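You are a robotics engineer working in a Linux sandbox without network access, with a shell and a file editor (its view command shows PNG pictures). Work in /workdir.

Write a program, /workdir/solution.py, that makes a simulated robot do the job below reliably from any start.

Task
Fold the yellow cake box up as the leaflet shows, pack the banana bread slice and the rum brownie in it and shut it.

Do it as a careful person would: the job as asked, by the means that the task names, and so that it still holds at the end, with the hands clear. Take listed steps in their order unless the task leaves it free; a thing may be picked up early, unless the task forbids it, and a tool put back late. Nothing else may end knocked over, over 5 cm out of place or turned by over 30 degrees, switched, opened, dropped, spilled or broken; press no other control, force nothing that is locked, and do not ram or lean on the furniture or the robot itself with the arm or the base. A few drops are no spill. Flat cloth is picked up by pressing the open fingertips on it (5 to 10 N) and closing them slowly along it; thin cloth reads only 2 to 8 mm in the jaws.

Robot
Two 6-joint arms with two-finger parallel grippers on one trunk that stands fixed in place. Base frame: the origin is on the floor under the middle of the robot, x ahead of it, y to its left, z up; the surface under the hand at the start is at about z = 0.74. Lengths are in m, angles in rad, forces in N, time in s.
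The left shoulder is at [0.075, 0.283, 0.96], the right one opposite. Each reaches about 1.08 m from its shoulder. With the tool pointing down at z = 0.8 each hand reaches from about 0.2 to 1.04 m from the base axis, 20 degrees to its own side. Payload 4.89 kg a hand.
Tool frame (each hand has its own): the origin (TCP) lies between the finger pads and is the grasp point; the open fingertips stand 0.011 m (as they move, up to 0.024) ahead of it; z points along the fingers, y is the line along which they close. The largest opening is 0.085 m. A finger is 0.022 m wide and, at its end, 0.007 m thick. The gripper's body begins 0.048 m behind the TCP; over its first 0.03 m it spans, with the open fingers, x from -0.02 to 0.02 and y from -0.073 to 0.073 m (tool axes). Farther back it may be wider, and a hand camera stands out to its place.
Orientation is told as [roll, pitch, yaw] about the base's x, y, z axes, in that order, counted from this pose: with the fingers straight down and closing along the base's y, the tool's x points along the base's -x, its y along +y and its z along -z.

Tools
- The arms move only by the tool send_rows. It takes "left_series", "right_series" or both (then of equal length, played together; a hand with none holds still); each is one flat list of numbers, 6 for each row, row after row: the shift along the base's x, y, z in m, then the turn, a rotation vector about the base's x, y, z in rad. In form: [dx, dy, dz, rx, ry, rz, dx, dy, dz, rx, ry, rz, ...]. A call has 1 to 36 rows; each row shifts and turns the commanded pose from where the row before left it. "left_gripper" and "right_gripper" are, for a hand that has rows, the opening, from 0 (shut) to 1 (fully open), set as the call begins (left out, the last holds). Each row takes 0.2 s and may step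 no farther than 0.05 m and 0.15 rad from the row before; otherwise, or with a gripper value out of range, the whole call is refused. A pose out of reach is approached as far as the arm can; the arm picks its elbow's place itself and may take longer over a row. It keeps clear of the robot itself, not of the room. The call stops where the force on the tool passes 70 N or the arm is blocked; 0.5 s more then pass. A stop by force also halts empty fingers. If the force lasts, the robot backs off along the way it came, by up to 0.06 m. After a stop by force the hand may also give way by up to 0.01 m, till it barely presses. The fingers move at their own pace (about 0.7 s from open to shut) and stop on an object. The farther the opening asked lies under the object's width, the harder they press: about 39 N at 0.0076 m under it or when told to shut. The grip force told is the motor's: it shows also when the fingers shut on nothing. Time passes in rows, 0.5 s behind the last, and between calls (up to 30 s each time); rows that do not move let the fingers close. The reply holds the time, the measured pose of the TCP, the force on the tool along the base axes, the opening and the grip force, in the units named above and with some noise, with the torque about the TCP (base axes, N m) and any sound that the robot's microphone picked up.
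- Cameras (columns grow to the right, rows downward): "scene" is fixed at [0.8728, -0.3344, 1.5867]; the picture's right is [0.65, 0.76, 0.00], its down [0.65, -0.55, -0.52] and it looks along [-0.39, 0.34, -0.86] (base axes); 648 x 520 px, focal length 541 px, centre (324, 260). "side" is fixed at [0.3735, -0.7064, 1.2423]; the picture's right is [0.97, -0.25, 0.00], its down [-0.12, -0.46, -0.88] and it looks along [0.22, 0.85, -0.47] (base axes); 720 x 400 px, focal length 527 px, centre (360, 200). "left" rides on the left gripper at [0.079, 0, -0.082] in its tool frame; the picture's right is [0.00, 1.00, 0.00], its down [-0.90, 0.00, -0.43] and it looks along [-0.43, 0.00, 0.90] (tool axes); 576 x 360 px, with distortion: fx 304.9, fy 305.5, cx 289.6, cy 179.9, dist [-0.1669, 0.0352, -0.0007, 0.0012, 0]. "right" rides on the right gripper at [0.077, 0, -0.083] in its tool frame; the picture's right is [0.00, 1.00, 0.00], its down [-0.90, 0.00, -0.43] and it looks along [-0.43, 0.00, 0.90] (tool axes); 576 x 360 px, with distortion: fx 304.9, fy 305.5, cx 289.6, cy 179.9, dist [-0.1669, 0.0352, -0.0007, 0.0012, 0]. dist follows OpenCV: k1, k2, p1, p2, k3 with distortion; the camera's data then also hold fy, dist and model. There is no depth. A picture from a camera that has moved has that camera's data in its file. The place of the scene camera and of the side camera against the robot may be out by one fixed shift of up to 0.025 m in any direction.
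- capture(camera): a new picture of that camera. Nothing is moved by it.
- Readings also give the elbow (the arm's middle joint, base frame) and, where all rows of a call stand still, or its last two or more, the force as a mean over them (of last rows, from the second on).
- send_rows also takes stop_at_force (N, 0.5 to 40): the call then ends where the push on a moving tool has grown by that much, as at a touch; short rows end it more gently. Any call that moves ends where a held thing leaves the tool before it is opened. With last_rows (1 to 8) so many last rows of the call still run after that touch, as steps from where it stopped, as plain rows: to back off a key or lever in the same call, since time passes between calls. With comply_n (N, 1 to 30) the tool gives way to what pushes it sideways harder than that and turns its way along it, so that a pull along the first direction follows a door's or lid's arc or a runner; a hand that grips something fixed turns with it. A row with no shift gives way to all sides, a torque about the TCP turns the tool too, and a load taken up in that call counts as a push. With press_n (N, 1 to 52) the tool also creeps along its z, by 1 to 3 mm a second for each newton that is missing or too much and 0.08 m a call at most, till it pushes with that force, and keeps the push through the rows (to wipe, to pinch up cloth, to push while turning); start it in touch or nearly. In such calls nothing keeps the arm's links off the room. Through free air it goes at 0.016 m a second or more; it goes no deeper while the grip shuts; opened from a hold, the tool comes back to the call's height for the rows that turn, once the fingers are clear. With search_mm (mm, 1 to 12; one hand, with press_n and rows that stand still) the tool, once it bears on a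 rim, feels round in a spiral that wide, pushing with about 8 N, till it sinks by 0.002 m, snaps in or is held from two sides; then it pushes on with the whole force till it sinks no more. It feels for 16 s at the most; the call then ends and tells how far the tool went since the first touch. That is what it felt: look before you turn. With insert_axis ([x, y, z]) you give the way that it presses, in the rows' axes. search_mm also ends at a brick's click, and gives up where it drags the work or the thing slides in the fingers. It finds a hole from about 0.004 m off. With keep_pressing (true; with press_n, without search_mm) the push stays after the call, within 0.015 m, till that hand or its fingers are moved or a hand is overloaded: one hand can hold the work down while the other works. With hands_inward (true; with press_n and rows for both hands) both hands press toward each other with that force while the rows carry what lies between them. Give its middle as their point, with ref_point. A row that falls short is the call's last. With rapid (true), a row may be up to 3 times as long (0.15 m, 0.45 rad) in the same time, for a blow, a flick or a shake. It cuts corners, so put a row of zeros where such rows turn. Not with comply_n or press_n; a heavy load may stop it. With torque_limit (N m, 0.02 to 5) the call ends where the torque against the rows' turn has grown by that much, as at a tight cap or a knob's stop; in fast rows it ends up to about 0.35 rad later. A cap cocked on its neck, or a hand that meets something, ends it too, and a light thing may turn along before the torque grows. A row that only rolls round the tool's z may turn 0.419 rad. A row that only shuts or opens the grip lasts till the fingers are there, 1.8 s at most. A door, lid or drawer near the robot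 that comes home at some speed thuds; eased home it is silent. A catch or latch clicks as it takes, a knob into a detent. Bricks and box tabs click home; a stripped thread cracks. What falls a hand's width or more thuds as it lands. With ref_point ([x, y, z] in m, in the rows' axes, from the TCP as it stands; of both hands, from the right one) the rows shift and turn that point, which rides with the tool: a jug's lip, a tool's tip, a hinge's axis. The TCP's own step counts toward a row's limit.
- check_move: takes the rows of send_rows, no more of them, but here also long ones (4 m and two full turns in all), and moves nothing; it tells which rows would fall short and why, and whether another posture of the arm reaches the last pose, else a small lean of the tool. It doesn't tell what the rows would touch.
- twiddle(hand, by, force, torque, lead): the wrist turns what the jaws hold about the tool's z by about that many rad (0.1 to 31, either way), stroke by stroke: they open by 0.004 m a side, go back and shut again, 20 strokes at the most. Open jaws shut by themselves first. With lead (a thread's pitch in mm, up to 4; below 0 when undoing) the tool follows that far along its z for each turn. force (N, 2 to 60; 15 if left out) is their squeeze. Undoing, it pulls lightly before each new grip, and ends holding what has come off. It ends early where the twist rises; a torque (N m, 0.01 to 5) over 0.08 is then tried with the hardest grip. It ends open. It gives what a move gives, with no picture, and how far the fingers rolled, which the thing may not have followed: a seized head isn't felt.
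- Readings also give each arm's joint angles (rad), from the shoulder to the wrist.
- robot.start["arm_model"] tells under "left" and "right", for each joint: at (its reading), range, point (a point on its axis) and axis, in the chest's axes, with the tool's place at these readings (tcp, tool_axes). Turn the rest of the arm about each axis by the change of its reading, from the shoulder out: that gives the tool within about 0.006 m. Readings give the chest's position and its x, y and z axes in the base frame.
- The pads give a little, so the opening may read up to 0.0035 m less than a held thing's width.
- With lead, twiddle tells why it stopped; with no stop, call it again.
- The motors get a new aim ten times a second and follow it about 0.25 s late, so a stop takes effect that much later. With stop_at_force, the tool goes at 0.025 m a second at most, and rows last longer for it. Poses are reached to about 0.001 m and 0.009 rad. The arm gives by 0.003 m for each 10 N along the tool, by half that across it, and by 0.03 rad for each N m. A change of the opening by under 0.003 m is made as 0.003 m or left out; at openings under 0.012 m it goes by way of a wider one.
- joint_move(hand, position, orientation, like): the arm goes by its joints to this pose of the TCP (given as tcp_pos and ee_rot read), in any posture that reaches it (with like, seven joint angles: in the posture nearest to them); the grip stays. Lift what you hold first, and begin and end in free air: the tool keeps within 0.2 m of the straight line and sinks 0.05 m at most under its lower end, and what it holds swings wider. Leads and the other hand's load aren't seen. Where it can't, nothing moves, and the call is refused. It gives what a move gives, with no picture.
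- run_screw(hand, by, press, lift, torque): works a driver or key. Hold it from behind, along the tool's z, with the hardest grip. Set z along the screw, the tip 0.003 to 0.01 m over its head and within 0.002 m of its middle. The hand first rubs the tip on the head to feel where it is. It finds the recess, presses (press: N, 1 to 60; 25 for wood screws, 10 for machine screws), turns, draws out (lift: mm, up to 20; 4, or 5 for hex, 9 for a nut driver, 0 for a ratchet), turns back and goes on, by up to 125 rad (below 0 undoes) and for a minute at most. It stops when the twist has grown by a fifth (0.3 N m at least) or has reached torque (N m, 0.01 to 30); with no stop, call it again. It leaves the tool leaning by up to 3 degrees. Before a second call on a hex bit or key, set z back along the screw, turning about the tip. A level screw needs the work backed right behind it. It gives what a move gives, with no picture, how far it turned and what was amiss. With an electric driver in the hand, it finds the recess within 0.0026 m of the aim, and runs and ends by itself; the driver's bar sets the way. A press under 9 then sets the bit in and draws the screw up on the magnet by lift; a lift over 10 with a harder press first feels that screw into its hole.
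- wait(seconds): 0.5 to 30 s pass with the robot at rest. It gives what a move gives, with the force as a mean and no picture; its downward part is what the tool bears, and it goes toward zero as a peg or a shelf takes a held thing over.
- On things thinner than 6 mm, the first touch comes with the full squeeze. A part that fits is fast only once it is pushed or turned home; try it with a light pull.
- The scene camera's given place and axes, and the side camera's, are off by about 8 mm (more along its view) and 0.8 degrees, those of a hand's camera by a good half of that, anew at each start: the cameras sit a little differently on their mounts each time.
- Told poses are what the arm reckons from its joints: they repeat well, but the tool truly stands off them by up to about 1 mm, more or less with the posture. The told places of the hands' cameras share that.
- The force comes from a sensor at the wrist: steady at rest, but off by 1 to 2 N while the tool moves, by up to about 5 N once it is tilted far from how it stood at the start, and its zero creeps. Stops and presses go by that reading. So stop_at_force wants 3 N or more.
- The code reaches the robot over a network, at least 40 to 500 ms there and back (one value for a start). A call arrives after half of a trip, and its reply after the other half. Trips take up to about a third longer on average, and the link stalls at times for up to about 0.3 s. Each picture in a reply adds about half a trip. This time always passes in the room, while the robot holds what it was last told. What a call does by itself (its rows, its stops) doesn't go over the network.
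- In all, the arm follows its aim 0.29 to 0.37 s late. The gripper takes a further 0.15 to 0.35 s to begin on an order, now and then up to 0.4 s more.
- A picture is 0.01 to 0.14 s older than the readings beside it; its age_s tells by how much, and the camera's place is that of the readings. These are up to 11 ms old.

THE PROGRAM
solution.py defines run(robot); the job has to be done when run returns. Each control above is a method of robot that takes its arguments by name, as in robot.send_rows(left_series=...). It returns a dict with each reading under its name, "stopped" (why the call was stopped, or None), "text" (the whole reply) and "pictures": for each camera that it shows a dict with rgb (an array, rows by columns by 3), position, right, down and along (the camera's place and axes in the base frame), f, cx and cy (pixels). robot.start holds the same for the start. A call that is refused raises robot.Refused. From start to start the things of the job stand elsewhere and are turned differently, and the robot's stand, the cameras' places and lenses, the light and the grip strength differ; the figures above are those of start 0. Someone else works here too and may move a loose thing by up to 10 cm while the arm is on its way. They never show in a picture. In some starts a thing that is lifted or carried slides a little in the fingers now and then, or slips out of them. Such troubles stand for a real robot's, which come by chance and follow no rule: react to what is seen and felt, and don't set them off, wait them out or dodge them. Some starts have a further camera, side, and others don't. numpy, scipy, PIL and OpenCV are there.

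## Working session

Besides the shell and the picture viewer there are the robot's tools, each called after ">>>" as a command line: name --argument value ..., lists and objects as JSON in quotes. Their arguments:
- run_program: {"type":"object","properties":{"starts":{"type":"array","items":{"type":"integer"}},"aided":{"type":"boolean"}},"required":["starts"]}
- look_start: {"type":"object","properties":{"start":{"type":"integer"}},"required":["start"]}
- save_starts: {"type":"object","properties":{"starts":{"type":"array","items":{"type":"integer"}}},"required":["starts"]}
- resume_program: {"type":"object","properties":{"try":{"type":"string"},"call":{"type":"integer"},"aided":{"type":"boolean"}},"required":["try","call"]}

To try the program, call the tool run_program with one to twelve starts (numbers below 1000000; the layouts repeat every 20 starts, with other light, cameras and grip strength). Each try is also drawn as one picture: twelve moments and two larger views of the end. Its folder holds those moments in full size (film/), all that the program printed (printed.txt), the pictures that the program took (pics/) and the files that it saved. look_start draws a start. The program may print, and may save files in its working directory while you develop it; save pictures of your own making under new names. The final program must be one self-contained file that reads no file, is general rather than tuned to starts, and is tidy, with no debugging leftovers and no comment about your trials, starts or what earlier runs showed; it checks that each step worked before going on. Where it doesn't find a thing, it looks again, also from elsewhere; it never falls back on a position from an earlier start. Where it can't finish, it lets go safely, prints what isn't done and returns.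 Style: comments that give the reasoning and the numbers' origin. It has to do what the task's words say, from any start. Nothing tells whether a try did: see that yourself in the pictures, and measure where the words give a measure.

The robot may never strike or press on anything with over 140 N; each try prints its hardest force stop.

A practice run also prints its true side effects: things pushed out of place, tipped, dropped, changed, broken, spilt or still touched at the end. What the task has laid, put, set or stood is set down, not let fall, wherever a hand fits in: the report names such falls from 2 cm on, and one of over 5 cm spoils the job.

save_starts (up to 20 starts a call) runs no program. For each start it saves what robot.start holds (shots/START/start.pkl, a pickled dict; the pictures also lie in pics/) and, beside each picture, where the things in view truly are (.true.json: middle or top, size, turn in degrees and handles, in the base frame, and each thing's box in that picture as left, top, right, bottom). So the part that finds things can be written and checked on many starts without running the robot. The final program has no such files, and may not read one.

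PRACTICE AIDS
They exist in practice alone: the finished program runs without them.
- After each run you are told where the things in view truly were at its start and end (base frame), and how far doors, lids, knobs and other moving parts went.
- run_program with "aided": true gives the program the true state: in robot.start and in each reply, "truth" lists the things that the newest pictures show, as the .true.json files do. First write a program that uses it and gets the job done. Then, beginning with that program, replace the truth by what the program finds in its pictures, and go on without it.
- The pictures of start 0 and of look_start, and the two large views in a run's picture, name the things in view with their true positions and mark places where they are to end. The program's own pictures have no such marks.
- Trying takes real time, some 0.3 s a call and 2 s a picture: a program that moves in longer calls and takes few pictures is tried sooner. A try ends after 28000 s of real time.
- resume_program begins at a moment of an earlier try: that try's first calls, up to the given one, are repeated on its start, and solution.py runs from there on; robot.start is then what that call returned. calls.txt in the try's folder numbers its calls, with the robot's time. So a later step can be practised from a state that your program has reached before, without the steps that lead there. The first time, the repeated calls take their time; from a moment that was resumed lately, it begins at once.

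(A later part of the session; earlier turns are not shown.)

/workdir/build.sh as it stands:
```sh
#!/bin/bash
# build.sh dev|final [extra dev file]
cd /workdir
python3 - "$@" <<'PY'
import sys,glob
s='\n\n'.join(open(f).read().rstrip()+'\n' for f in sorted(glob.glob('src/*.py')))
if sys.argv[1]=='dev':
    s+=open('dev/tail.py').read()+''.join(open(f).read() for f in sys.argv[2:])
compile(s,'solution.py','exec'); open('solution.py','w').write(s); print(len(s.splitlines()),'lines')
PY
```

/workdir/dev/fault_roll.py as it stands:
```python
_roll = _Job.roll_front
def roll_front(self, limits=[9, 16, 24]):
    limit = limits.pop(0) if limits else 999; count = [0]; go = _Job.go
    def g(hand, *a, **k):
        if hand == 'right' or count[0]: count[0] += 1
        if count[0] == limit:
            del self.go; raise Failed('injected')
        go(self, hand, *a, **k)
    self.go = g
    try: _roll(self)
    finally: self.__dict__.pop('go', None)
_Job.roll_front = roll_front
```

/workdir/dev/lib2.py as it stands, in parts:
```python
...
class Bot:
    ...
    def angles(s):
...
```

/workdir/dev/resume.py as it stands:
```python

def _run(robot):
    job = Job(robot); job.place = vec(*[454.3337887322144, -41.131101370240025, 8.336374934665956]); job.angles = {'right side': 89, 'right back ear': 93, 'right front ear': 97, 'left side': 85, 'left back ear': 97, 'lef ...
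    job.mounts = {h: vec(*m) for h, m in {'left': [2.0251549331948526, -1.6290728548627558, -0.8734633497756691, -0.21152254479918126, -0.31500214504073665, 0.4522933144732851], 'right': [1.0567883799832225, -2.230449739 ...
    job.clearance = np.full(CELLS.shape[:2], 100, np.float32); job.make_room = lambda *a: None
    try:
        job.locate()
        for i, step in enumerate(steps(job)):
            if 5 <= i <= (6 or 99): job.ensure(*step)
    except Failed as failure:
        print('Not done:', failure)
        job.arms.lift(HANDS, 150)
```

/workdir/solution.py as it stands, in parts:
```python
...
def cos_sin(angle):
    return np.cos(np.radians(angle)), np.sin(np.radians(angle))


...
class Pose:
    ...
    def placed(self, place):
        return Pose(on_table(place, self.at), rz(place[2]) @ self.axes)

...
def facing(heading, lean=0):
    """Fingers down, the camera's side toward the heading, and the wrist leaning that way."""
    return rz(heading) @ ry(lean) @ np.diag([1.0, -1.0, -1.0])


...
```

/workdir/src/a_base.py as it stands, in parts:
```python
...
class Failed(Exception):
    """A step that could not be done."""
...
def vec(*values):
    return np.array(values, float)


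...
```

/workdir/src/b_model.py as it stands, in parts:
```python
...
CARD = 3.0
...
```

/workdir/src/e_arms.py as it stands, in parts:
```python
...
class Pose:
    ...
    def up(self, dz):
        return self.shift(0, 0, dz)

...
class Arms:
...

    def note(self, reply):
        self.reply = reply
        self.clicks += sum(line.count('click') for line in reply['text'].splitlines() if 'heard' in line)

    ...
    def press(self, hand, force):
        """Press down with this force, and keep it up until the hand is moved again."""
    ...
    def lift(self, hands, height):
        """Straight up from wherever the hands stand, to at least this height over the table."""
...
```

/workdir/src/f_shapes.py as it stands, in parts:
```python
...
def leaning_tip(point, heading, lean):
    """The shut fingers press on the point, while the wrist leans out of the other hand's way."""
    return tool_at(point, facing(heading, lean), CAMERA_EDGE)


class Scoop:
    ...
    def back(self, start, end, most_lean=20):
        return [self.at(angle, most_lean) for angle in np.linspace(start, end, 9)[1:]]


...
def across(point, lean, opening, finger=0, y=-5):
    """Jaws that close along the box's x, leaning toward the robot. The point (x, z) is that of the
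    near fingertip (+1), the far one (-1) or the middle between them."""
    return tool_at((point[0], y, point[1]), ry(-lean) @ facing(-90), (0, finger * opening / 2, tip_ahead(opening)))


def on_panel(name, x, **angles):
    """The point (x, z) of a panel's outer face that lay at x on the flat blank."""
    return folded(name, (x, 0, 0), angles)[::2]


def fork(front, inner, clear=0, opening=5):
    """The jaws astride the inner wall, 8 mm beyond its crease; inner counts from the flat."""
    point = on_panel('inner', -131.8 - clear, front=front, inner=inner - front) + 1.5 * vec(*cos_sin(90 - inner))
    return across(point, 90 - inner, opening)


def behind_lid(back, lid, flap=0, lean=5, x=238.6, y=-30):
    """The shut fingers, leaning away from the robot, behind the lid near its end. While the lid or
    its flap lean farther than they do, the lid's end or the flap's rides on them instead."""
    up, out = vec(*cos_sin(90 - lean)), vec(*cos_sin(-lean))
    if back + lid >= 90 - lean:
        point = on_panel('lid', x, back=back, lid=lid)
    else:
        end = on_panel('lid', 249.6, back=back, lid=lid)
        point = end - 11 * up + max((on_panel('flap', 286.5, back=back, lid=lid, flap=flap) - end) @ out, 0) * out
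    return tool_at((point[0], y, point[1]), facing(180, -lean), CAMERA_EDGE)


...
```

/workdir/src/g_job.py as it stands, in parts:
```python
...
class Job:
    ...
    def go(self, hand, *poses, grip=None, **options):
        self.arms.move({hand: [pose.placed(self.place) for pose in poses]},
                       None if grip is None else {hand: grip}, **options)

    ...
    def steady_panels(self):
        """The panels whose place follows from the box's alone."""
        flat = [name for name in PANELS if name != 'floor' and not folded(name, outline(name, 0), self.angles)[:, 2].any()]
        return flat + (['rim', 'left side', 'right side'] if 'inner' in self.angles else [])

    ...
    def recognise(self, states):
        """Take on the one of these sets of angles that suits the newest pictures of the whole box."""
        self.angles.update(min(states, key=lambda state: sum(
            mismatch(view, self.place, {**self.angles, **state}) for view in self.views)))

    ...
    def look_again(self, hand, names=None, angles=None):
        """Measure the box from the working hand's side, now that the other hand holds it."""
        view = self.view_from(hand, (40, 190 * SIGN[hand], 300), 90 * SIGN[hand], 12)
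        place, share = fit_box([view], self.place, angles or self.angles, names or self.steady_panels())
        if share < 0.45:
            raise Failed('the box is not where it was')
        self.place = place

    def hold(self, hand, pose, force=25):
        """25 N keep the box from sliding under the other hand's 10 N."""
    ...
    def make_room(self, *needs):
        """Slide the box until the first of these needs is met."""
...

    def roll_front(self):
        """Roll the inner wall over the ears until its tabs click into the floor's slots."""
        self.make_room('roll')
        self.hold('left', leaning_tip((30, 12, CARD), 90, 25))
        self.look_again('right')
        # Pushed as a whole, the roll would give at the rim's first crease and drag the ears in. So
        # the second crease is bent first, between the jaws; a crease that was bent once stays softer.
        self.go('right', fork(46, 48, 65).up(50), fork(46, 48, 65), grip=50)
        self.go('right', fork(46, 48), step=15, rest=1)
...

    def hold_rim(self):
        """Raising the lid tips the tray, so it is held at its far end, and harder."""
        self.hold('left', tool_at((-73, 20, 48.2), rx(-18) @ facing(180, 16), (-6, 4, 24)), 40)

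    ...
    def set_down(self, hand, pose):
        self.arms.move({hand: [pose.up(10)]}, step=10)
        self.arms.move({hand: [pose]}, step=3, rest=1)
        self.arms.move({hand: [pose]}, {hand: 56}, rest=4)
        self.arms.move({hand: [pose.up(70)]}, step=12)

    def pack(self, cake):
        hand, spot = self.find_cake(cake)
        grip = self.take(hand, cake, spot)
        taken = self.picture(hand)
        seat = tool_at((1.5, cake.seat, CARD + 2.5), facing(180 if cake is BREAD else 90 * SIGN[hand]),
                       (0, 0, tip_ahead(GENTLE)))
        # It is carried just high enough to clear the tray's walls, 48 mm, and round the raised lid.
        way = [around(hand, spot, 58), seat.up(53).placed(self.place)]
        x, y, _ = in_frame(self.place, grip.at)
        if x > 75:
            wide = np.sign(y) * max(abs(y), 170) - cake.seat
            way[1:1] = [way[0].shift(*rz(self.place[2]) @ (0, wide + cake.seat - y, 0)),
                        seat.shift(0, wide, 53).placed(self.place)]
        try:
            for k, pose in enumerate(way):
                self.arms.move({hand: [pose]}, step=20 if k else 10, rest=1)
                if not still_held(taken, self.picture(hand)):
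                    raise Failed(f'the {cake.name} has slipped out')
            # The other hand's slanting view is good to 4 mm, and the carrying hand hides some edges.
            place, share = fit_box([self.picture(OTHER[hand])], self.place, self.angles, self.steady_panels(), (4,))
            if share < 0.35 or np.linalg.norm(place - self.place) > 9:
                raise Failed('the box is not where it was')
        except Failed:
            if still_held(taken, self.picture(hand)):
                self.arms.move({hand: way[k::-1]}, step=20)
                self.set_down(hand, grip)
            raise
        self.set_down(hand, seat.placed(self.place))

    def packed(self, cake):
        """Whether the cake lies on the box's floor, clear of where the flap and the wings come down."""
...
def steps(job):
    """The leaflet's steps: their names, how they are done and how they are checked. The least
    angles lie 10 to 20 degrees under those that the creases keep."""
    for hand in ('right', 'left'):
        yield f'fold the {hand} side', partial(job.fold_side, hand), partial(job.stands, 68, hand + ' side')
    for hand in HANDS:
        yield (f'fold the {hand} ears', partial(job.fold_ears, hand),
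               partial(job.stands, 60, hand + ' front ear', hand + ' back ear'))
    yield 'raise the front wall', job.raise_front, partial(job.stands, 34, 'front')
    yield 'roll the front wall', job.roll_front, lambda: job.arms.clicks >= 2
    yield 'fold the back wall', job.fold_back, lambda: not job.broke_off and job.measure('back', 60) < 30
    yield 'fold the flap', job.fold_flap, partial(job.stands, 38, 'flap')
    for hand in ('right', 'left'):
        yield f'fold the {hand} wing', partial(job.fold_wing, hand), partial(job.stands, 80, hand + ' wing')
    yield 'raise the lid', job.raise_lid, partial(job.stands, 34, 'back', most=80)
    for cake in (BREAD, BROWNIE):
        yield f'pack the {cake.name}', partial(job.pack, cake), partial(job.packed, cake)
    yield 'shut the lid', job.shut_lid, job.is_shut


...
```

```bash
cd /workdir && grep -E "roll_front|stand_back/lift" runs/066_start35/log.txt | grep -vE "view_from|/hold" | sed -E 's/roll_front\/roll_front(\/g)?//; s/ box=[^ ]+ +[^ ]+ +[^ ]+//; s/STOP stopped in row ([0-9]+) \((left|right) hand\): the held thing[^|]*/HT\1 /' | cut -c1-130
```

```text
[1] locate/stand_back/lift:630 l(30 2 106.2) F(0 -1 -0) w0/16.9 r(-176 1 141.7) F(-0 -1 -2) w29/0.2 |  0.],-0,0
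[11] :1343 r(-159 -5 95.6) F(-0 -2 -2) w50/0.1 | -0.],-0,0
[12] :1343 r(-114 -5 47.7) F(-0 -2 -2) w50/0.1 | -0.],-0,0
[13] :1343 r(-114 -5 45.4) F(-0 -2 -3) w5/0.2 | FW=45 -0.],-0,0
[14] :1343 r(-118 -5 23.8) F(-3 2 6) w4/0.1 | FW=23 IW=85 WT=12 -0.],-0,0
[15] :1343 r(-109 -6 44.7) F(1 -0 -2) w4/1.4 | FW=44 IW=45 WT=1 -0.],-0,0
[16] :1343 r(-110 -5 47.2) F(-0 0 -1) w45/0.0 | -0.],-0,0
[17] :1343 r(-108 -4 101.7) F(-1 -0 -1) w45/0.1 | -0.],-0,0
[18] locate/stand_back/lift:630 l(30 2 106.6) F(-0 -1 -0) w0/12.4 r(-108 -5 116.8) F(-0 0 -0) w45/0.1 |  0.],-0,0
[28] :1343 r(-160 -5 95.8) F(0 -2 -2) w50/0.0 |
[29] :1343 r(-114 -5 46.7) F(-0 -2 -2) w50/0.0 | FW=35
[30] :1343 r(-115 -5 46.5) F(-5 -2 -0) w3/8.3 | FW=45 IW=10 WT=-6 -0.],-0,0
[31] :1343 r(-115 -5 23.0) F(3 1 4) w3/8.5 | FW=12 IW=100 WT=8 -0.],-0,0
[32] :1343 r(-110 -5 45.5) F(-1 1 -0) w3/8.7 | FW=39 IW=52 WT=1 -0.],-0,0
[33] :1343 r(-109 -5 46.1) F(-1 0 -0) w45/0.1 | FW=37 -0.],-0,0
[34] :1343 r(-108 -6 102.1) F(-0 0 -0) w45/0.1 | -0.],-0,0
[35] :1343 r(-143 -5 45.9) F(-0 -2 -2) w45/0.1 | -0.],-0,0
[36] :1343 r(-123 -4 56.2) F(-1 -2 -3) w45/0.0 | FW=44 IW=53 -0.],-0,0
[37] :1343 r(-102 -4 60.9) F(-1 -2 -3) w45/0.0 | FW=56 IW=61 RFE=80 -0.],-0,0
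[38] :1343 r(-82 -5 59.2) F(-1 -1 -2) w45/0.1 | FW=66 IW=68 LFE=82 RFE=83 WT=4 -0.],-0,0
[39] :1343 r(-68 -5 54.6) F(-1 -1 -2) w45/0.2 | FW=74 IW=74 LFE=85 RFE=85 WT=5 -0.],-0,0
[40] :1343 r(-58 -5 48.8) F(-2 -0 -1) w45/0.4 | FW=81 IW=81 LFE=87 RFE=87 WT=6 -0.],-0,0
[41] :1343 r(-57 -5 42.6) F(0 -1 3) w46/1.1 | FW=83 IW=93 LFE=89 LS=79 WT=7 -0.],-0,0
[42] locate/stand_back/lift:630 l(30 3 106.6) F(-0 -1 -0) w0/17.3 r(-58 -5 109.0) F(-1 -1 -2) w45/0.2 | BW=3 FW=49 IW=54 LFE=82 Ld
[52] :1343 r(-159 -5 96.7) F(-0 -2 -2) w50/0.1 |
[53] :1343 r(-116 -5 47.2) F(-1 -2 -1) w50/0.1 | FW=47 IW=68 WT=3
[54] :1343 r(-113 -5 45.5) F(-1 -2 -2) w4/0.0 | FW=44 IW=58 WT=2
[55] :1343 r(-120 -5 23.2) F(-9 -0 8) w6/1.7 | FW=18 IW=133 LFE=83 RFE=83 WT=9 -1.],1,0
[56] :1343 r(-110 -5 44.7) F(-2 1 2) w4/0.1 | FW=48 IW=88 LFE=82 RFE=79 WT=3 -1.],1,0
[57] :1343 r(-110 -5 47.5) F(-3 2 3) w46/0.1 | FW=61 IW=90 RFE=82 -1.],1,0
[58] :1343 r(-107 -5 101.7) F(-0 -0 -0) w45/0.1 | FW=42 IW=74 RFE=79 WT=1 -1.],1,0
[59] :1343 r(-144 -5 45.0) F(-0 -2 -2) w45/0.0 | -1.],1,0
[60] :1343 r(-123 -5 56.8) F(-0 -2 -3) w45/0.0 | -1.],1,0
[61] :1343 r(-102 -5 61.2) F(-0 -2 -3) w45/0.0 | -1.],1,0
[62] :1343 r(-83 -5 61.3) F(-4 -4 2) w45/0.9 | FW=46 IW=92 WT=3 -1.],1,0
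[63] :1343 r(-68 -5 55.8) F(-3 -3 1) w48/1.2 | FW=73 IW=86 LFE=85 LS=78 RFE=85 WT=4 -1.],1,0
[64] :1343 r(-59 -5 50.0) F(-3 -1 1) w50/0.6 | FW=83 LFE=88 RFE=88 -1.],1,0
[65] :1343 r(-58 -5 43.7) F(-1 -0 6) w50/1.2 | FW=86 IW=95 LFE=90 LS=79 RFE=90 -1.],1,0
[66] :1343 r(-59 -5 39.4) F(0 1 5) w50/1.7 | FW=87 IW=107 LS=82 RFE=89 RS=82 WT=5 -1.],1,0
[67] :1343 r(-60 -5 37.6) F(3 1 6) w50/2.4 | IW=112 -1.],1,0
[68] :1343 r(-63 -5 33.5) F(3 2 7) w50/0.1 | FW=90 IW=121 LS=84 RS=84 WT=6 -1.],1,0
[69] :1343 r(-64 -5 30.9) F(5 2 10) w51/0.8 | WT=10 -1.],1,0
[70] :1343 r(-67 -5 26.7) F(8 -0 11) w52/4.7 | IW=122 LS=85 RS=85 WT=18 -1.],1,0
[71] :1343 r(-60 -5 25.7) F(-9 2 7) w58/5.4 | FW=91 IW=118 LFE=92 RFE=92 WT=15 -1.],1,0
[72] :1343 r(-63 -5 22.3) F(-1 2 5) w56/3.9 | IW=124 LFE=90 RFE=90 -1.],1,0
[73] :1343 r(-64 -6 21.3) F(4 0 7) w56/1.6 | IW=126 -1.],1,0
[74] /lift:630 l(30 2 75.7) F(1 -1 -0) w0/16.7 |  1.],1,0
[75] locate/stand_back/lift:630 l(30 2 102.1) F(-0 -1 1) w0/17.1 r(-66 -6 88.0) F(-0 0 -0) w16/0.3 HT4 | FW=52 IW=74 LFE=82 LS=82 
[76] locate/stand_back/lift:630 l(30 3 108.4) F(0 -1 1) w0/16.9 r(-64 -6 105.7) F(-0 -0 -1) w14/0.1 |
[86] :1343 r(-159 -5 96.2) F(0 -2 -2) w50/0.1 |
[87] :1343 r(-115 -5 47.0) F(-1 -2 -2) w50/0.0 |
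[88] :1343 r(-113 -5 45.2) F(-0 -2 -2) w6/0.0 |
[89] :1343 r(-126 -5 29.5) F(-28 0 32) w5/0.1 | FW=35 IW=111 LFE=86 LS=87 RS=88 WT=12 -0.],-0,0
[90] :1343 r(-110 -5 45.0) F(-1 0 -0) w6/0.1 | FW=52 IW=74 LFE=82 LS=81 RFE=81 RS=82 WT=6 -0.],-0,0
[91] :1343 r(-110 -5 47.7) F(-3 -1 3) w47/0.0 | FW=64 IW=81 LFE=84 LS=80 RFE=84 RS=81 WT=7 -0.],-0,0
[92] :1343 r(-108 -4 102.2) F(-0 0 -0) w45/0.0 | FW=52 IW=74 LFE=82 RFE=80 WT=6 -0.],-0,0
[93] :1343 r(-144 -5 44.8) F(-0 -2 -2) w45/0.0 | -0.],-0,0
[94] :1343 r(-123 -5 56.8) F(-1 -2 -3) w45/0.0 | -0.],-0,0
[95] :1343 r(-102 -4 61.8) F(-1 -2 -3) w45/0.1 | -0.],-0,0
[96] :1343 r(-82 -5 60.2) F(-1 -2 -3) w45/0.1 | -0.],-0,0
[97] :1343 r(-68 -5 54.9) F(-3 -3 -1) w47/3.4 | FW=67 LFE=84 LS=79 RFE=84 RS=80 WT=4 -0.],-0,0
[98] :1343 r(-60 -4 50.7) F(-5 -2 2) w48/7.4 | FW=74 IW=80 LFE=86 RFE=86 -0.],-0,0
[99] :1343 r(-58 -4 40.9) F(0 0 0) w45/1.9 | IW=95 WT=6 -0.],-0,0
[100] :1343 r(-61 -5 37.1) F(-1 -0 -1) w44/0.6 HT4 | FW=72 IW=74 -0.],-0,0
[101] :1343 r(-61 -6 37.8) F(-2 0 -1) w44/0.3 | -0.],-0,0
[102] :1343 r(-62 -4 34.2) F(-2 -0 -0) w44/0.9 | -0.],-0,0
[103] :1343 r(-64 -5 30.1) F(-2 0 0) w44/0.3 | -0.],-0,0
[104] :1343 r(-66 -5 26.2) F(-1 -0 0) w44/0.7 | FW=68 LFE=84 RFE=84 -0.],-0,0
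[105] :1343 r(-70 -4 21.4) F(-1 -0 0) w44/0.9 | FW=63 LFE=82 RFE=83 -0.],-0,0
[106] :1343 r(-59 -4 24.8) F(-5 1 11) w37/11.1 | FW=85 IW=59 LFE=88 LS=78 RFE=88 WT=2 -0.],-0,0
[107] :1343 r(-62 -4 22.5) F(-3 0 11) w38/10.9 | FW=80 IW=65 LFE=87 RFE=87 WT=4 -0.],-0,0
[108] :1343 r(-66 -4 20.2) F(-4 1 11) w39/11.5 | FW=76 IW=71 LFE=86 RFE=86 -0.],-0,0
[109] /lift:630 l(30 3 75.3) F(0 -1 0) w0/17.2 | -0.],-0,0
[110] :1343 l(-68 53 66.6) F(0 -1 1) w0/17.0 | FW=62 IW=82 LFE=82 RFE=82 WT=6
[111] :1343 l(-68 53 60.3) F(-2 -1 6) w0/16.8 | FW=49 IW=86 RFE=79
[112] /press:620 l(-69 53 46.6) F(-3 -1 8) w0/17.0 HT5 | BW=-1 FW=18 IW=80   0.],-6,1
[113] /press:620 l(-69 53 10.5) F(-2 -1 3) w0/16.8 | FW=9 IW=86   0.],-11,1
[114] /press:620 l(-69 53 6.8) F(-4 1 31) w0/16.8 | FW=6 IW=88   0.],-11,1
[115] :1343 r(-66 -6 14.6) F(3 -2 1) w7/20.6 | FW=7 IW=79 WT=5   2.],-11,1
[116] :1343 r(-68 -5 13.9) F(-0 0 1) w25/0.0 | FW=15 IW=74   0.],-10,0
[117] locate/stand_back/lift:630 l(-68 53 110.4) F(-0 -1 1) w0/17.3 r(-68 -5 105.5) F(-1 -0 -1) w25/0.1 | BW=-0 FW=21 IW=71   0.],
```

```bash
cd /workdir && for d in runs/058* runs/063* runs/065*; do echo $d; grep -B3 -A1 "heard: click" $d/log.txt | sed -E 's/roll_front(\/[a-z_]+)*:[0-9]+ //; s/ box=.*//; s/STOP stopped in row ([0-9]+) \((left|right) hand\): the held thing[^|]*/HT\1 /; s/ (LS|RS|LFE|RFE|LBE|RBE)=[0-9]+//g' | cut -c1-100 | tail -3; done
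```

```text
runs/058_start10
[140] r(-69 -4 13.6) F(-0 1 0) w9/27.9 | IW=106 WT=74
[141] r(-67 -6 14.7) F(0 0 0) w25/0.1 heard: click, click | IW=89 WT=92
[142] locate/stand_back/lift:625 l(-68 53 109.9) F(-1 1 -1) w0/21.9 r(-67 -6 106.1) F(0 0 0) w25/0.0
runs/058_start19
[141] r(-68 -5 13.6) F(3 -0 0) w9/35.0 | FW=90 IW=108 WT=72
[142] r(-68 -5 14.1) F(-0 -0 0) w25/0.1 heard: click, click | IW=90 WT=90
[143] locate/stand_back/lift:625 l(-66 53 110.5) F(-1 2 0) w0/17.7 r(-68 -5 105.7) F(0 0 -0) w25/0.0
runs/058_start6
[141] r(-67 -5 14.5) F(3 1 0) w9/37.9 | IW=108
[142] r(-68 -5 13.8) F(-0 -0 -0) w25/0.1 heard: click, click | FW=91 IW=90 WT=91
[143] locate/stand_back/lift:625 l(-66 52 109.1) F(0 0 -0) w0/29.0 r(-69 -5 105.6) F(-1 -0 -1) w25/0
runs/058_start9
[143] r(-69 -5 14.2) F(-6 0 0) w10/28.8 | FW=90 IW=105 WT=75
[144] r(-67 -4 14.7) F(-1 1 0) w25/0.0 heard: click, click | IW=89 WT=92
[145] locate/stand_back/lift:625 l(-68 53 110.3) F(-1 -0 1) w0/19.5 r(-67 -5 105.4) F(-1 1 -1) w25/0
runs/063_start31
[140] r(-68 -5 13.7) F(2 -2 1) w9/21.3 | FW=90 IW=106 WT=74
[141] r(-68 -5 14.3) F(1 0 -0) w26/0.1 heard: click, click | IW=91 WT=90
[142] locate/stand_back/lift:625 l(-67 53 109.9) F(-1 -2 0) w0/17.0 r(-68 -5 106.0) F(-0 -0 -0) w25/
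runs/063_start32
[139] r(-68 -5 13.8) F(2 -2 0) w10/23.5 | IW=101 WT=80
[140] r(-68 -4 14.4) F(1 -1 1) w25/0.0 heard: click, click | IW=91 WT=90
[141] locate/stand_back/lift:625 l(-67 53 109.7) F(1 -1 -1) w0/22.9 r(-68 -4 105.3) F(0 -0 0) w26/0.
runs/063_start34
[141] r(-69 -5 13.6) F(-0 3 -1) w9/24.2 | IW=106 WT=74
[142] r(-66 -5 14.7) F(0 1 -0) w25/0.1 heard: click, click | IW=90 WT=90
[143] locate/stand_back/lift:625 l(-67 54 111.6) F(-1 1 2) w0/23.2 r(-67 -5 106.0) F(0 1 -1) w25/0.1
runs/063_start35
[140] l(-66 53 55.5) F(-4 -0 32) w0/11.4 | IW=101 WT=71
[141] r(-68 -5 13.0) F(1 1 -0) w9/16.1 heard: click, click | WT=80
[142] r(-68 -5 15.0) F(-1 0 -0) w24/0.1 | IW=98 WT=82
runs/063_start37
[141] r(-68 -5 13.9) F(6 1 0) w9/29.0 | IW=106 WT=75
[142] r(-69 -5 13.9) F(1 -0 0) w25/0.0 heard: click, click | IW=90 WT=90
[143] locate/stand_back/lift:625 l(-66 54 109.7) F(-1 -1 -0) w0/35.3 r(-68 -6 106.4) F(0 -0 -1) w25/
runs/063_start38
[142] r(-69 -5 13.5) F(6 1 -1) w9/37.9 | IW=108 WT=72
[143] r(-69 -5 13.7) F(0 -0 -0) w25/0.1 heard: click, click | IW=90 WT=90
[144] locate/stand_back/lift:625 l(-66 53 107.7) F(-0 0 -1) w0/27.1 r(-68 -6 105.6) F(0 -0 -0) w25/0
runs/065_start33
[245] r(-68 -5 14.0) F(3 0 -0) w9/40.6 | IW=108
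[246] r(-68 -5 13.8) F(0 1 -1) w25/0.1 heard: click, click | IW=88 WT=92
[247] locate/stand_back/lift:630 l(-65 52 110.2) F(-0 -2 1) w0/31.5 r(-68 -5 106.7) F(-0 1 -1) w25/0
runs/065_start36
[205] r(-68 -5 12.9) F(4 2 0) w9/34.7 | FW=90 IW=107 WT=73
[206] r(-68 -5 14.6) F(1 0 0) w25/0.0 heard: click, click | IW=90 WT=91
[207] locate/stand_back/lift:630 l(-65 54 111.4) F(4 -1 0) w0/28.1 r(-68 -5 105.5) F(-0 0 -0) w25/0.
```

```bash
cd /workdir && cp -r src src_bak_065 && python3 - <<'PY'
p='src/g_job.py'; s=open(p).read()
def rep(a,b,n=1):
    global s
    assert s.count(a)==n,(a,s.count(a)); s=s.replace(a,b)
a=s.index("    def roll_front(self):"); b=s.index("    def hold_rim(self):")
s=s[:a]+'''    def crease_inner(self):
        """Pushed as a whole, the roll would give at the rim's first crease and drag the ears in. So
        the second crease is bent first, between the jaws; a crease that was bent once stays softer."""
        self.go('right', fork(46, 48, 65).up(50), fork(46, 48, 65), grip=50)
        self.go('right', fork(46, 48), step=15, rest=1)
        self.go('right', fork(46, 48), grip=5, rest=5)
        bends = vec((46, 48), (30, 85), (18, 105), (14, 115), (14, 122))
        self.go('right', *(fork(*b) for b in np.concatenate(np.linspace(bends[:-1], bends[1:], 5, axis=1)[:, 1:])), rest=10)
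        self.angles['inner'] = 45
        self.go('right', *(fork(*b) for b in np.linspace((14, 122), (42, 92), 7)[1:]), rest=1)
        self.go('right', fork(42, 92), grip=45, rest=4)
        self.go('right', fork(42, 92, 55))

    def roll_front(self):
        """Roll the inner wall over the ears until its tabs click into the floor's slots."""
        self.make_room('roll')
        self.hold('left', leaning_tip((30, 12, CARD), 90, 25))
        self.look_again('right')
        if 'inner' not in self.angles:
            self.crease_inner()
        first, *path = roll_over(45 if self.angles.get('rim') else self.angles['inner'])
        self.go('right', first.up(40), first, grip=ROLL)
        for pose in path:
            self.go('right', pose, step=5, swing=4, rest=2)
        for opening, x, z in ((30, -58, 20), (20, -63, 16), (14, -66, 14)):
            self.go('right', across((x, z), 0, opening), grip=opening, step=3, rest=4)
        if self.arms.opening('right') > 24:
            raise Failed('the inner wall has not come round')
        self.angles.update(dict.fromkeys([*self.angles, 'rim'], 90))
        # The pinch leaves the roll a little high. While the other hand presses it down, the jaws
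        # squeeze the tabs past the slots; as the jaws open, the tabs spring back and drop in.
        self.arms.lift(['left'], 100)
        rim = leaning_tip((-68, 62, 54), 90, 38)
        self.go('left', rim.up(30), rim.up(6))
        self.go('left', rim.up(-2), step=3, rest=1)
        for force in (40, 46, 52):
            self.arms.press('left', force)
            self.go('right', across((-68.2, 14), 0, 10), grip=0, rest=4)
            self.go('right', across((-68, 14), 0, 25), grip=25, rest=4)
            if self.arms.clicks >= 2:
                return

    def is_rolled(self):
        """Both tabs have clicked. If not, the next attempt needs to know how far the walls sprang back."""
        if self.arms.clicks < 2 and 'inner' in self.angles:
            self.recognise([dict(front=front, rim=0, inner=inner) for front in range(36, 66, 6) for inner in range(45, 90, 6)]
                           + [dict(front=90, rim=90, inner=90)])
        return self.arms.clicks >= 2

'''+s[b:]
rep("job.roll_front, lambda: job.arms.clicks >= 2","job.roll_front, job.is_rolled")
rep("if 'inner' in self.angles else [])","if self.angles.get('rim') else [])")
open(p,'w').write(s)
p='src/f_shapes.py'; s=open(p).read()
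rep('''def behind_lid(''','''ROLL = 45  # the opening that lets the near finger pass outside the front wall


def roll_over(kept):
    """The far finger's path as it pushes the inner wall, which is bent by the kept angle, 10 mm from
    its end. The front wall rises till the ears stop it, and its softer neighbour gives half as much
    meanwhile; then the rim turns over. The jaws come upright as the wall comes down."""
    for front, rim in ((30, 0), (45, 0), (58, 2), (70, 4), (80, 6), (88, 8), (89, 12),
                       (89, 25), (89, 33), (89, 42), (89, 50), (89, 60)):
        inner = kept + max(front - 35, 0) / 2 if rim < 10 else np.clip(kept + 35 - rim, 88 if rim < 20 else 90, None)
        lean = np.interp(front + rim + inner, (136, 154, 168, 189, 204, 212, 221), (42, 40, 35, 22, 8, 3, 0))
        yield across(on_panel('inner', -157.3, front=front, rim=rim, inner=inner), lean, ROLL, -1)


def behind_lid(''')
rep("np.clip(kept + 35 - rim, 88 if rim < 20 else 90, None)","max(kept + 35 - rim, min(rim + 76, 90))")
open(p,'w').write(s)
p='src/e_arms.py'; s=open(p).read()
rep('''    def note(self, reply):''','''    def opening(self, hand):
        return self.reply[hand + '_opening'] * 1000

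    def note(self, reply):''')
open(p,'w').write(s)
PY
sed -i 's/limits=\[9, 16, 24\]/limits=[9, 9, 17]/' dev/fault_roll.py; ./build.sh dev dev/resume.py dev/fault_roll.py; for d in runs/058* runs/063*; do grep -B6 "heard: click" $d/log.txt | grep -oE "r\(-6[3-7] -?[0-9]+ 1[0-9.]+\) F\([^)]*\) w1[0-9]/[0-9.]+" | head -1; done
```

```text
1378 lines
r(-65 -4 14.6) F(7 -1 1) w16/7.2
r(-65 -5 15.2) F(4 0 4) w17/9.2
r(-64 -5 15.2) F(3 -1 3) w17/8.0
```

>>> resume_program --try "063_start35" --call 104 --aided true

```text
start 35: the program ran to its end; ended at 522 s after 116 calls; force stops 0; side effects: none; picture: runs/067_start35/film.png
truly, at the start (base frame, m): yellow cake box middle [0.468, -0.077, 0.741], turned -85.0 degrees; banana bread slice middle [0.511, 0.2, 0.757], turned 173.0 degrees; yellow cake box inside top [0.47, -0.077, 0.743], turned -85.0 degrees; rum brownie middle [0.472, -0.294, 0.758], turned -67.0 degrees; green cake board middle [0.511, 0.2, 0.744], turned 177.0 degrees; yellow cake box left back ear middle [0.552, 0.04, 0.741], turned to 0.0 degrees (shut 90.0, open 0.0); yellow cake box left side middle [0.458, 0.032, 0.741], turned to 0.0 degrees (shut 90.0, open 0.0); yellow cake box left lid wing middle [0.645, 0.038, 0.741], turned to 0.0 degrees (shut 90.0, open 0.0); white cake board middle [0.472, -0.294, 0.744], turned -71.0 degrees; yellow cake box right side middle [0.478, -0.186, 0.741], turned to 0.0 degrees (shut 90.0, open 0.0); yellow cake box right back ear middle [0.571, -0.177, 0.741], turned to 0.0 degrees (shut 90.0, open 0.0); yellow cake box right front ear middle [0.382, -0.194, 0.741], turned to -0.0 degrees (shut 90.0, open 0.0); yellow cake box left front ear middle [0.362, 0.023, 0.741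], turned to -0.0 degrees (shut 90.0, open 0.0); yellow cake box back wall middle [0.562, -0.068, 0.741], turned to -0.0 degrees (shut 90.0, open 0.0); yellow cake box lid middle [0.651, -0.06, 0.741], turned to 0.0 degrees (shut 90.0, open 0.0); yellow cake box right lid wing middle [0.662, -0.159, 0.741], turned to 0.0 degrees (shut 90.0, open 0.0)
truly, at the end (base frame, m): yellow cake box middle [0.477, -0.074, 0.741], turned -78.0 degrees; banana bread slice middle [0.511, 0.2, 0.757], turned 173.0 degrees; yellow cake box inside top [0.478, -0.074, 0.743], turned -78.0 degrees; rum brownie middle [0.472, -0.294, 0.758], turned -67.0 degrees; yellow cake box right side middle [0.495, -0.159, 0.764], turned to 89.3 degrees (shut 90.0, open 0.0); yellow cake box left side middle [0.458, 0.011, 0.764], turned to 89.3 degrees (shut 90.0, open 0.0); yellow cake box right back ear middle [0.556, -0.12, 0.764], turned to 91.7 degrees (shut 90.0, open 0.0); yellow cake box left back ear middle [0.528, 0.0, 0.764], turned to 95.1 degrees (shut 90.0, open 0.0); white cake board middle [0.472, -0.294, 0.744], turned -71.0 degrees; green cake board middle [0.511, 0.2, 0.744], turned 177.0 degrees; yellow cake box left front ear middle [0.397, -0.032, 0.764], turned to 89.6 degrees (shut 90.0, open 0.0); yellow cake box wall top middle [0.41, -0.089, 0.787], turned to 88.7 degrees (shut 90.0, open 0.0); yellow cake box right lid wing middle [0.679, -0.131, 0.755], turned to 0.1 degrees (shut 90.0, open 0.0); yellow cake box left lid wing middle [0.637, 0.062, 0.755], turned to 0.0 degrees (shut 90.0, open 0.0); yellow cake box inner wall middle [0.413, -0.088, 0.765], turned to 90.4 degrees (shut 90.0, open 0.0); yellow cake box front wall middle [0.406, -0.089, 0.764],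 turned to 89.3 degrees (shut 90.0, open 0.0)
truly, parts that move: yellow cake box left back ear turns from 90 (shut) to 0 (open) degrees: 0 at the start, 0 to 95.6 on the way, 95.1 at the end; yellow cake box left side turns from 90 (shut) to 0 (open) degrees: 0 at the start, 0 to 89.3 on the way, 89.3 at the end; yellow cake box left lid wing turns from 90 (shut) to 0 (open) degrees: 0 at the start, 0 to 0 on the way, 0 at the end; yellow cake box right side turns from 90 (shut) to 0 (open) degrees: 0 at the start, 0 to 89.3 on the way, 89.3 at the end; yellow cake box right back ear turns from 90 (shut) to 0 (open) degrees: 0 at the start, 0 to 92.2 on the way, 91.7 at the end; yellow cake box right front ear turns from 90 (shut) to 0 (open) degrees: -0 at the start, -0 to 92 on the way, 89.6 at the end; yellow cake box left front ear turns from 90 (shut) to 0 (open) degrees: -0 at the start, -0 to 97.5 on the way, 89.6 at the end; yellow cake box back wall turns from 90 (shut) to 0 (open) degrees: -0 at the start, -0.5 to 38.6 on the way, 5.4 at the end
roll the front wall: injected
roll the front wall: not yet done
roll the front wall: injected
roll the front wall: not yet done
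roll the front wall: injected
roll the front wall: not yet done
116 calls BW=5 FW=89 IW=91 LBE=96 LF=2 LFE=90 LS=89 Ld=3 RBE=92 RFE=90 RS=89 WT=89
```

```bash
cd /workdir && grep -E "roll_front|stand_back/lift|MEASURE" runs/067_start35/log.txt | grep -vE "view_from|/hold" | sed -E 's/roll_front\/roll_front(\/[a-z_]+)*//; s/ box=.*//; s/STOP stopped in row ([0-9]+) \((left|right) hand\): the held thing[^|]*/HT\1 /; s/ (LS|RS|LFE|RFE|LBE|RBE)=[0-9]+//g' | cut -c1-110 | tail -52
```

```text
[28] :1374 r(-140 -5 45.5) F(-0 -2 -2) w45/0.1 |
[29] :1374 r(-119 -5 56.6) F(-1 -2 -3) w45/0.0 | FW=54
[30] :1374 r(-98 -5 59.9) F(-1 -2 -3) w45/0.1 | FW=66 IW=51 WT=2
[31] :1374 r(-79 -5 57.1) F(-1 -2 -2) w45/0.0 | FW=77 IW=58 WT=4
[32] :1374 r(-66 -5 52.1) F(-2 -1 -1) w46/0.2 | FW=86 IW=64 WT=5
[33] :1374 r(-58 -4 47.3) F(-2 -2 -0) w46/0.2 | FW=91 IW=72 WT=7
[34] :1374 r(-58 -6 42.4) F(-2 -0 5) w46/0.9 | IW=84 WT=9
[35] locate/stand_back/lift:633 l(30 2 106.2) F(-0 -1 -0) w0/16.0 r(-58 -5 108.7) F(-0 -0 -2) w45/0.1 | FW=50 
MEASURE {'front': 48, 'rim': 0, 'inner': 57}
[45] :1374 r(-137 -6 47.5) F(-0 -2 -2) w45/0.1 |
[46] :1374 r(-116 -5 55.0) F(-1 -2 -3) w45/0.1 | FW=56
[47] :1374 r(-95 -5 57.2) F(-1 -2 -2) w45/0.1 | FW=70 IW=51
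[48] :1374 r(-77 -5 54.7) F(-1 -2 -2) w45/0.0 | FW=82 IW=57 WT=3
[49] :1374 r(-66 -5 49.1) F(-1 -0 -0) w46/0.8 | FW=90 IW=65 WT=5
[50] :1374 r(-58 -5 45.2) F(-2 -2 -0) w46/0.3 | FW=91 IW=77 WT=8
[51] :1374 r(-58 -5 42.1) F(-3 -2 5) w46/1.5 | IW=84
[52] :1374 r(-59 -5 40.4) F(0 -2 11) w47/3.0 | IW=95
[53] :1374 r(-60 -5 38.4) F(1 -1 10) w47/3.0 | IW=101 WT=11
[54] :1374 r(-62 -5 34.2) F(3 -1 11) w48/2.8 | FW=89 IW=108 WT=13
[55] :1374 r(-64 -5 30.4) F(4 0 13) w48/4.0 | IW=112 WT=17
[56] :1374 r(-67 -5 26.1) F(4 -1 13) w48/3.6 | IW=114 WT=24
[57] :1374 r(-58 -5 20.2) F(-1 1 4) w31/1.9 | IW=116 WT=25
[58] :1374 r(-62 -5 16.7) F(1 1 6) w22/4.2 | FW=90 IW=124 WT=32
[59] :1374 r(-65 -5 14.2) F(3 0 4) w16/5.5 | IW=123 WT=44
[60] :633 l(30 2 76.0) F(-1 -0 0) w0/16.6 |
[61] locate/stand_back/lift:633 l(30 2 107.8) F(-1 -0 0) w0/16.7 r(-66 -5 105.9) F(-1 0 -1) w16/5.3 |
MEASURE {'front': 54, 'rim': 0, 'inner': 87}
[71] :1374 r(-119 -5 43.2) F(-0 -2 -2) w45/0.1 |
[72] :1374 r(-100 -5 47.8) F(-1 -2 -3) w45/0.1 |
[73] :1374 r(-85 -5 46.0) F(-1 -1 -2) w45/0.0 | FW=58 IW=77
[74] :1374 r(-74 -5 42.1) F(-1 -1 0) w46/1.4 | FW=67 IW=83 WT=25
[75] :1374 r(-68 -6 39.3) F(-1 0 1) w46/0.4 | FW=76 IW=90
[76] :1374 r(-64 -5 35.8) F(-0 -1 1) w46/0.8 | FW=80 IW=95 WT=27
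[77] :1374 r(-63 -5 35.5) F(-1 -1 2) w45/0.2 |
[78] :1374 r(-62 -5 35.0) F(-1 0 2) w45/0.0 |
[79] :1374 r(-61 -5 34.6) F(-1 -0 2) w45/0.1 |
[80] :1374 r(-63 -5 31.3) F(2 -0 3) w46/2.1 | FW=81 IW=101
[81] :1374 r(-65 -5 27.2) F(4 1 3) w46/2.1 | FW=83 IW=106
[82] :1374 r(-67 -5 24.0) F(8 -1 4) w47/5.5 | FW=85 IW=114 WT=24
[83] :1374 r(-57 -5 19.0) F(-1 0 1) w37/12.6 | FW=88 IW=113 WT=20
[84] :1374 r(-64 -5 16.8) F(2 -0 -0) w21/3.2 | FW=90 IW=123 WT=33
[85] :1374 r(-66 -5 16.1) F(-1 -1 5) w16/6.1 | WT=42
[86] :633 l(29 1 76.3) F(-0 -1 0) w0/16.0 |
[87] :1374 l(-68 54 67.1) F(-0 -1 2) w0/16.2 | WT=45
[88] :1374 l(-68 53 58.5) F(-1 -1 2) w0/16.1 |
[89] :623 l(-66 54 56.8) F(-1 1 26) w0/16.7 HT7 | IW=104 WT=66
[90] :623 l(-65 54 55.6) F(-3 3 32) w0/10.8 | IW=101 WT=71
[91] :1374 r(-68 -5 13.8) F(2 -1 1) w9/20.4 heard: click, click | WT=80
[92] :1374 r(-68 -4 14.4) F(-0 -0 -0) w26/0.2 | IW=91 WT=90
[93] locate/stand_back/lift:633 l(-65 53 109.1) F(0 -1 1) w0/15.9 r(-68 -5 105.6) F(-1 0 -0) w26/0.1 | FW=89 W
[113] locate/stand_back/lift:633 l(-80 16 104.0) F(-0 -0 0) w0/15.5 r(110 -31 106.3) F(-0 -0 -1) w0/15.4 | FW=
MEASURE {'back': 1}
```

```bash
cd /workdir && python3 - <<'PY'
def edit(p, pairs):
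    s=open(p).read()
    for a,b in pairs:
        assert s.count(a)==1,(p,a,s.count(a)); s=s.replace(a,b)
    open(p,'w').write(s)
# small logic changes first
edit('src/g_job.py',[('''                raise Failed('the box is not where it was')
        except Failed:
''','''                raise Failed('the box is not where it was')
            self.set_down(hand, seat.placed(self.place))
        except Failed:
'''),('''            raise
        self.set_down(hand, seat.placed(self.place))
''','''            raise
''')])
edit('src/f_shapes.py',[("def behind_lid(back, lid, flap=0, lean=5, x=238.6, y=-30):","def behind_lid(back, lid, flap=0, x=238.6):"),
('''    up, out = vec(*cos_sin(90 - lean))''','''    lean = 5
    up, out = vec(*cos_sin(90 - lean))'''),("(point[0], y, point[1]), facing(180, -lean)","(point[0], -30, point[1]), facing(180, -lean)")])
PY
./build.sh final && cp solution.py /tmp/before.py && cat > dev/same.py <<'PY'
import ast,sys
def norm(p):
    t=ast.parse(open(p).read())
    for n in ast.walk(t):
        if isinstance(n,(ast.FunctionDef,ast.ClassDef,ast.Module)) and n.body and isinstance(n.body[0],ast.Expr) and isinstance(getattr(n.body[0],'value',None),ast.Constant):
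            n.body=n.body[1:] or [ast.Pass()]
    return ast.unparse(t).splitlines()
import difflib
print('\n'.join(l for l in difflib.unified_diff(norm(sys.argv[1]),norm(sys.argv[2]),lineterm='',n=0)) or 'same')
PY
awk 'length>120{print FILENAME":"FNR": "length}' src/*.py; python3 -m pyflakes solution.py 2>&1 | head
```

```text
1291 lines
src/d_table.py:81: 133
src/d_u_cakes.py:44: 122
src/e_arms.py:99: 121
src/f_shapes.py:39: 127
src/f_shapes.py:69: 123
src/g_job.py:49: 123
src/g_job.py:239: 124
src/g_job.py:277: 126
src/g_job.py:298: 127
src/g_job.py:472: 123
python3.13: No module named pyflakes
```

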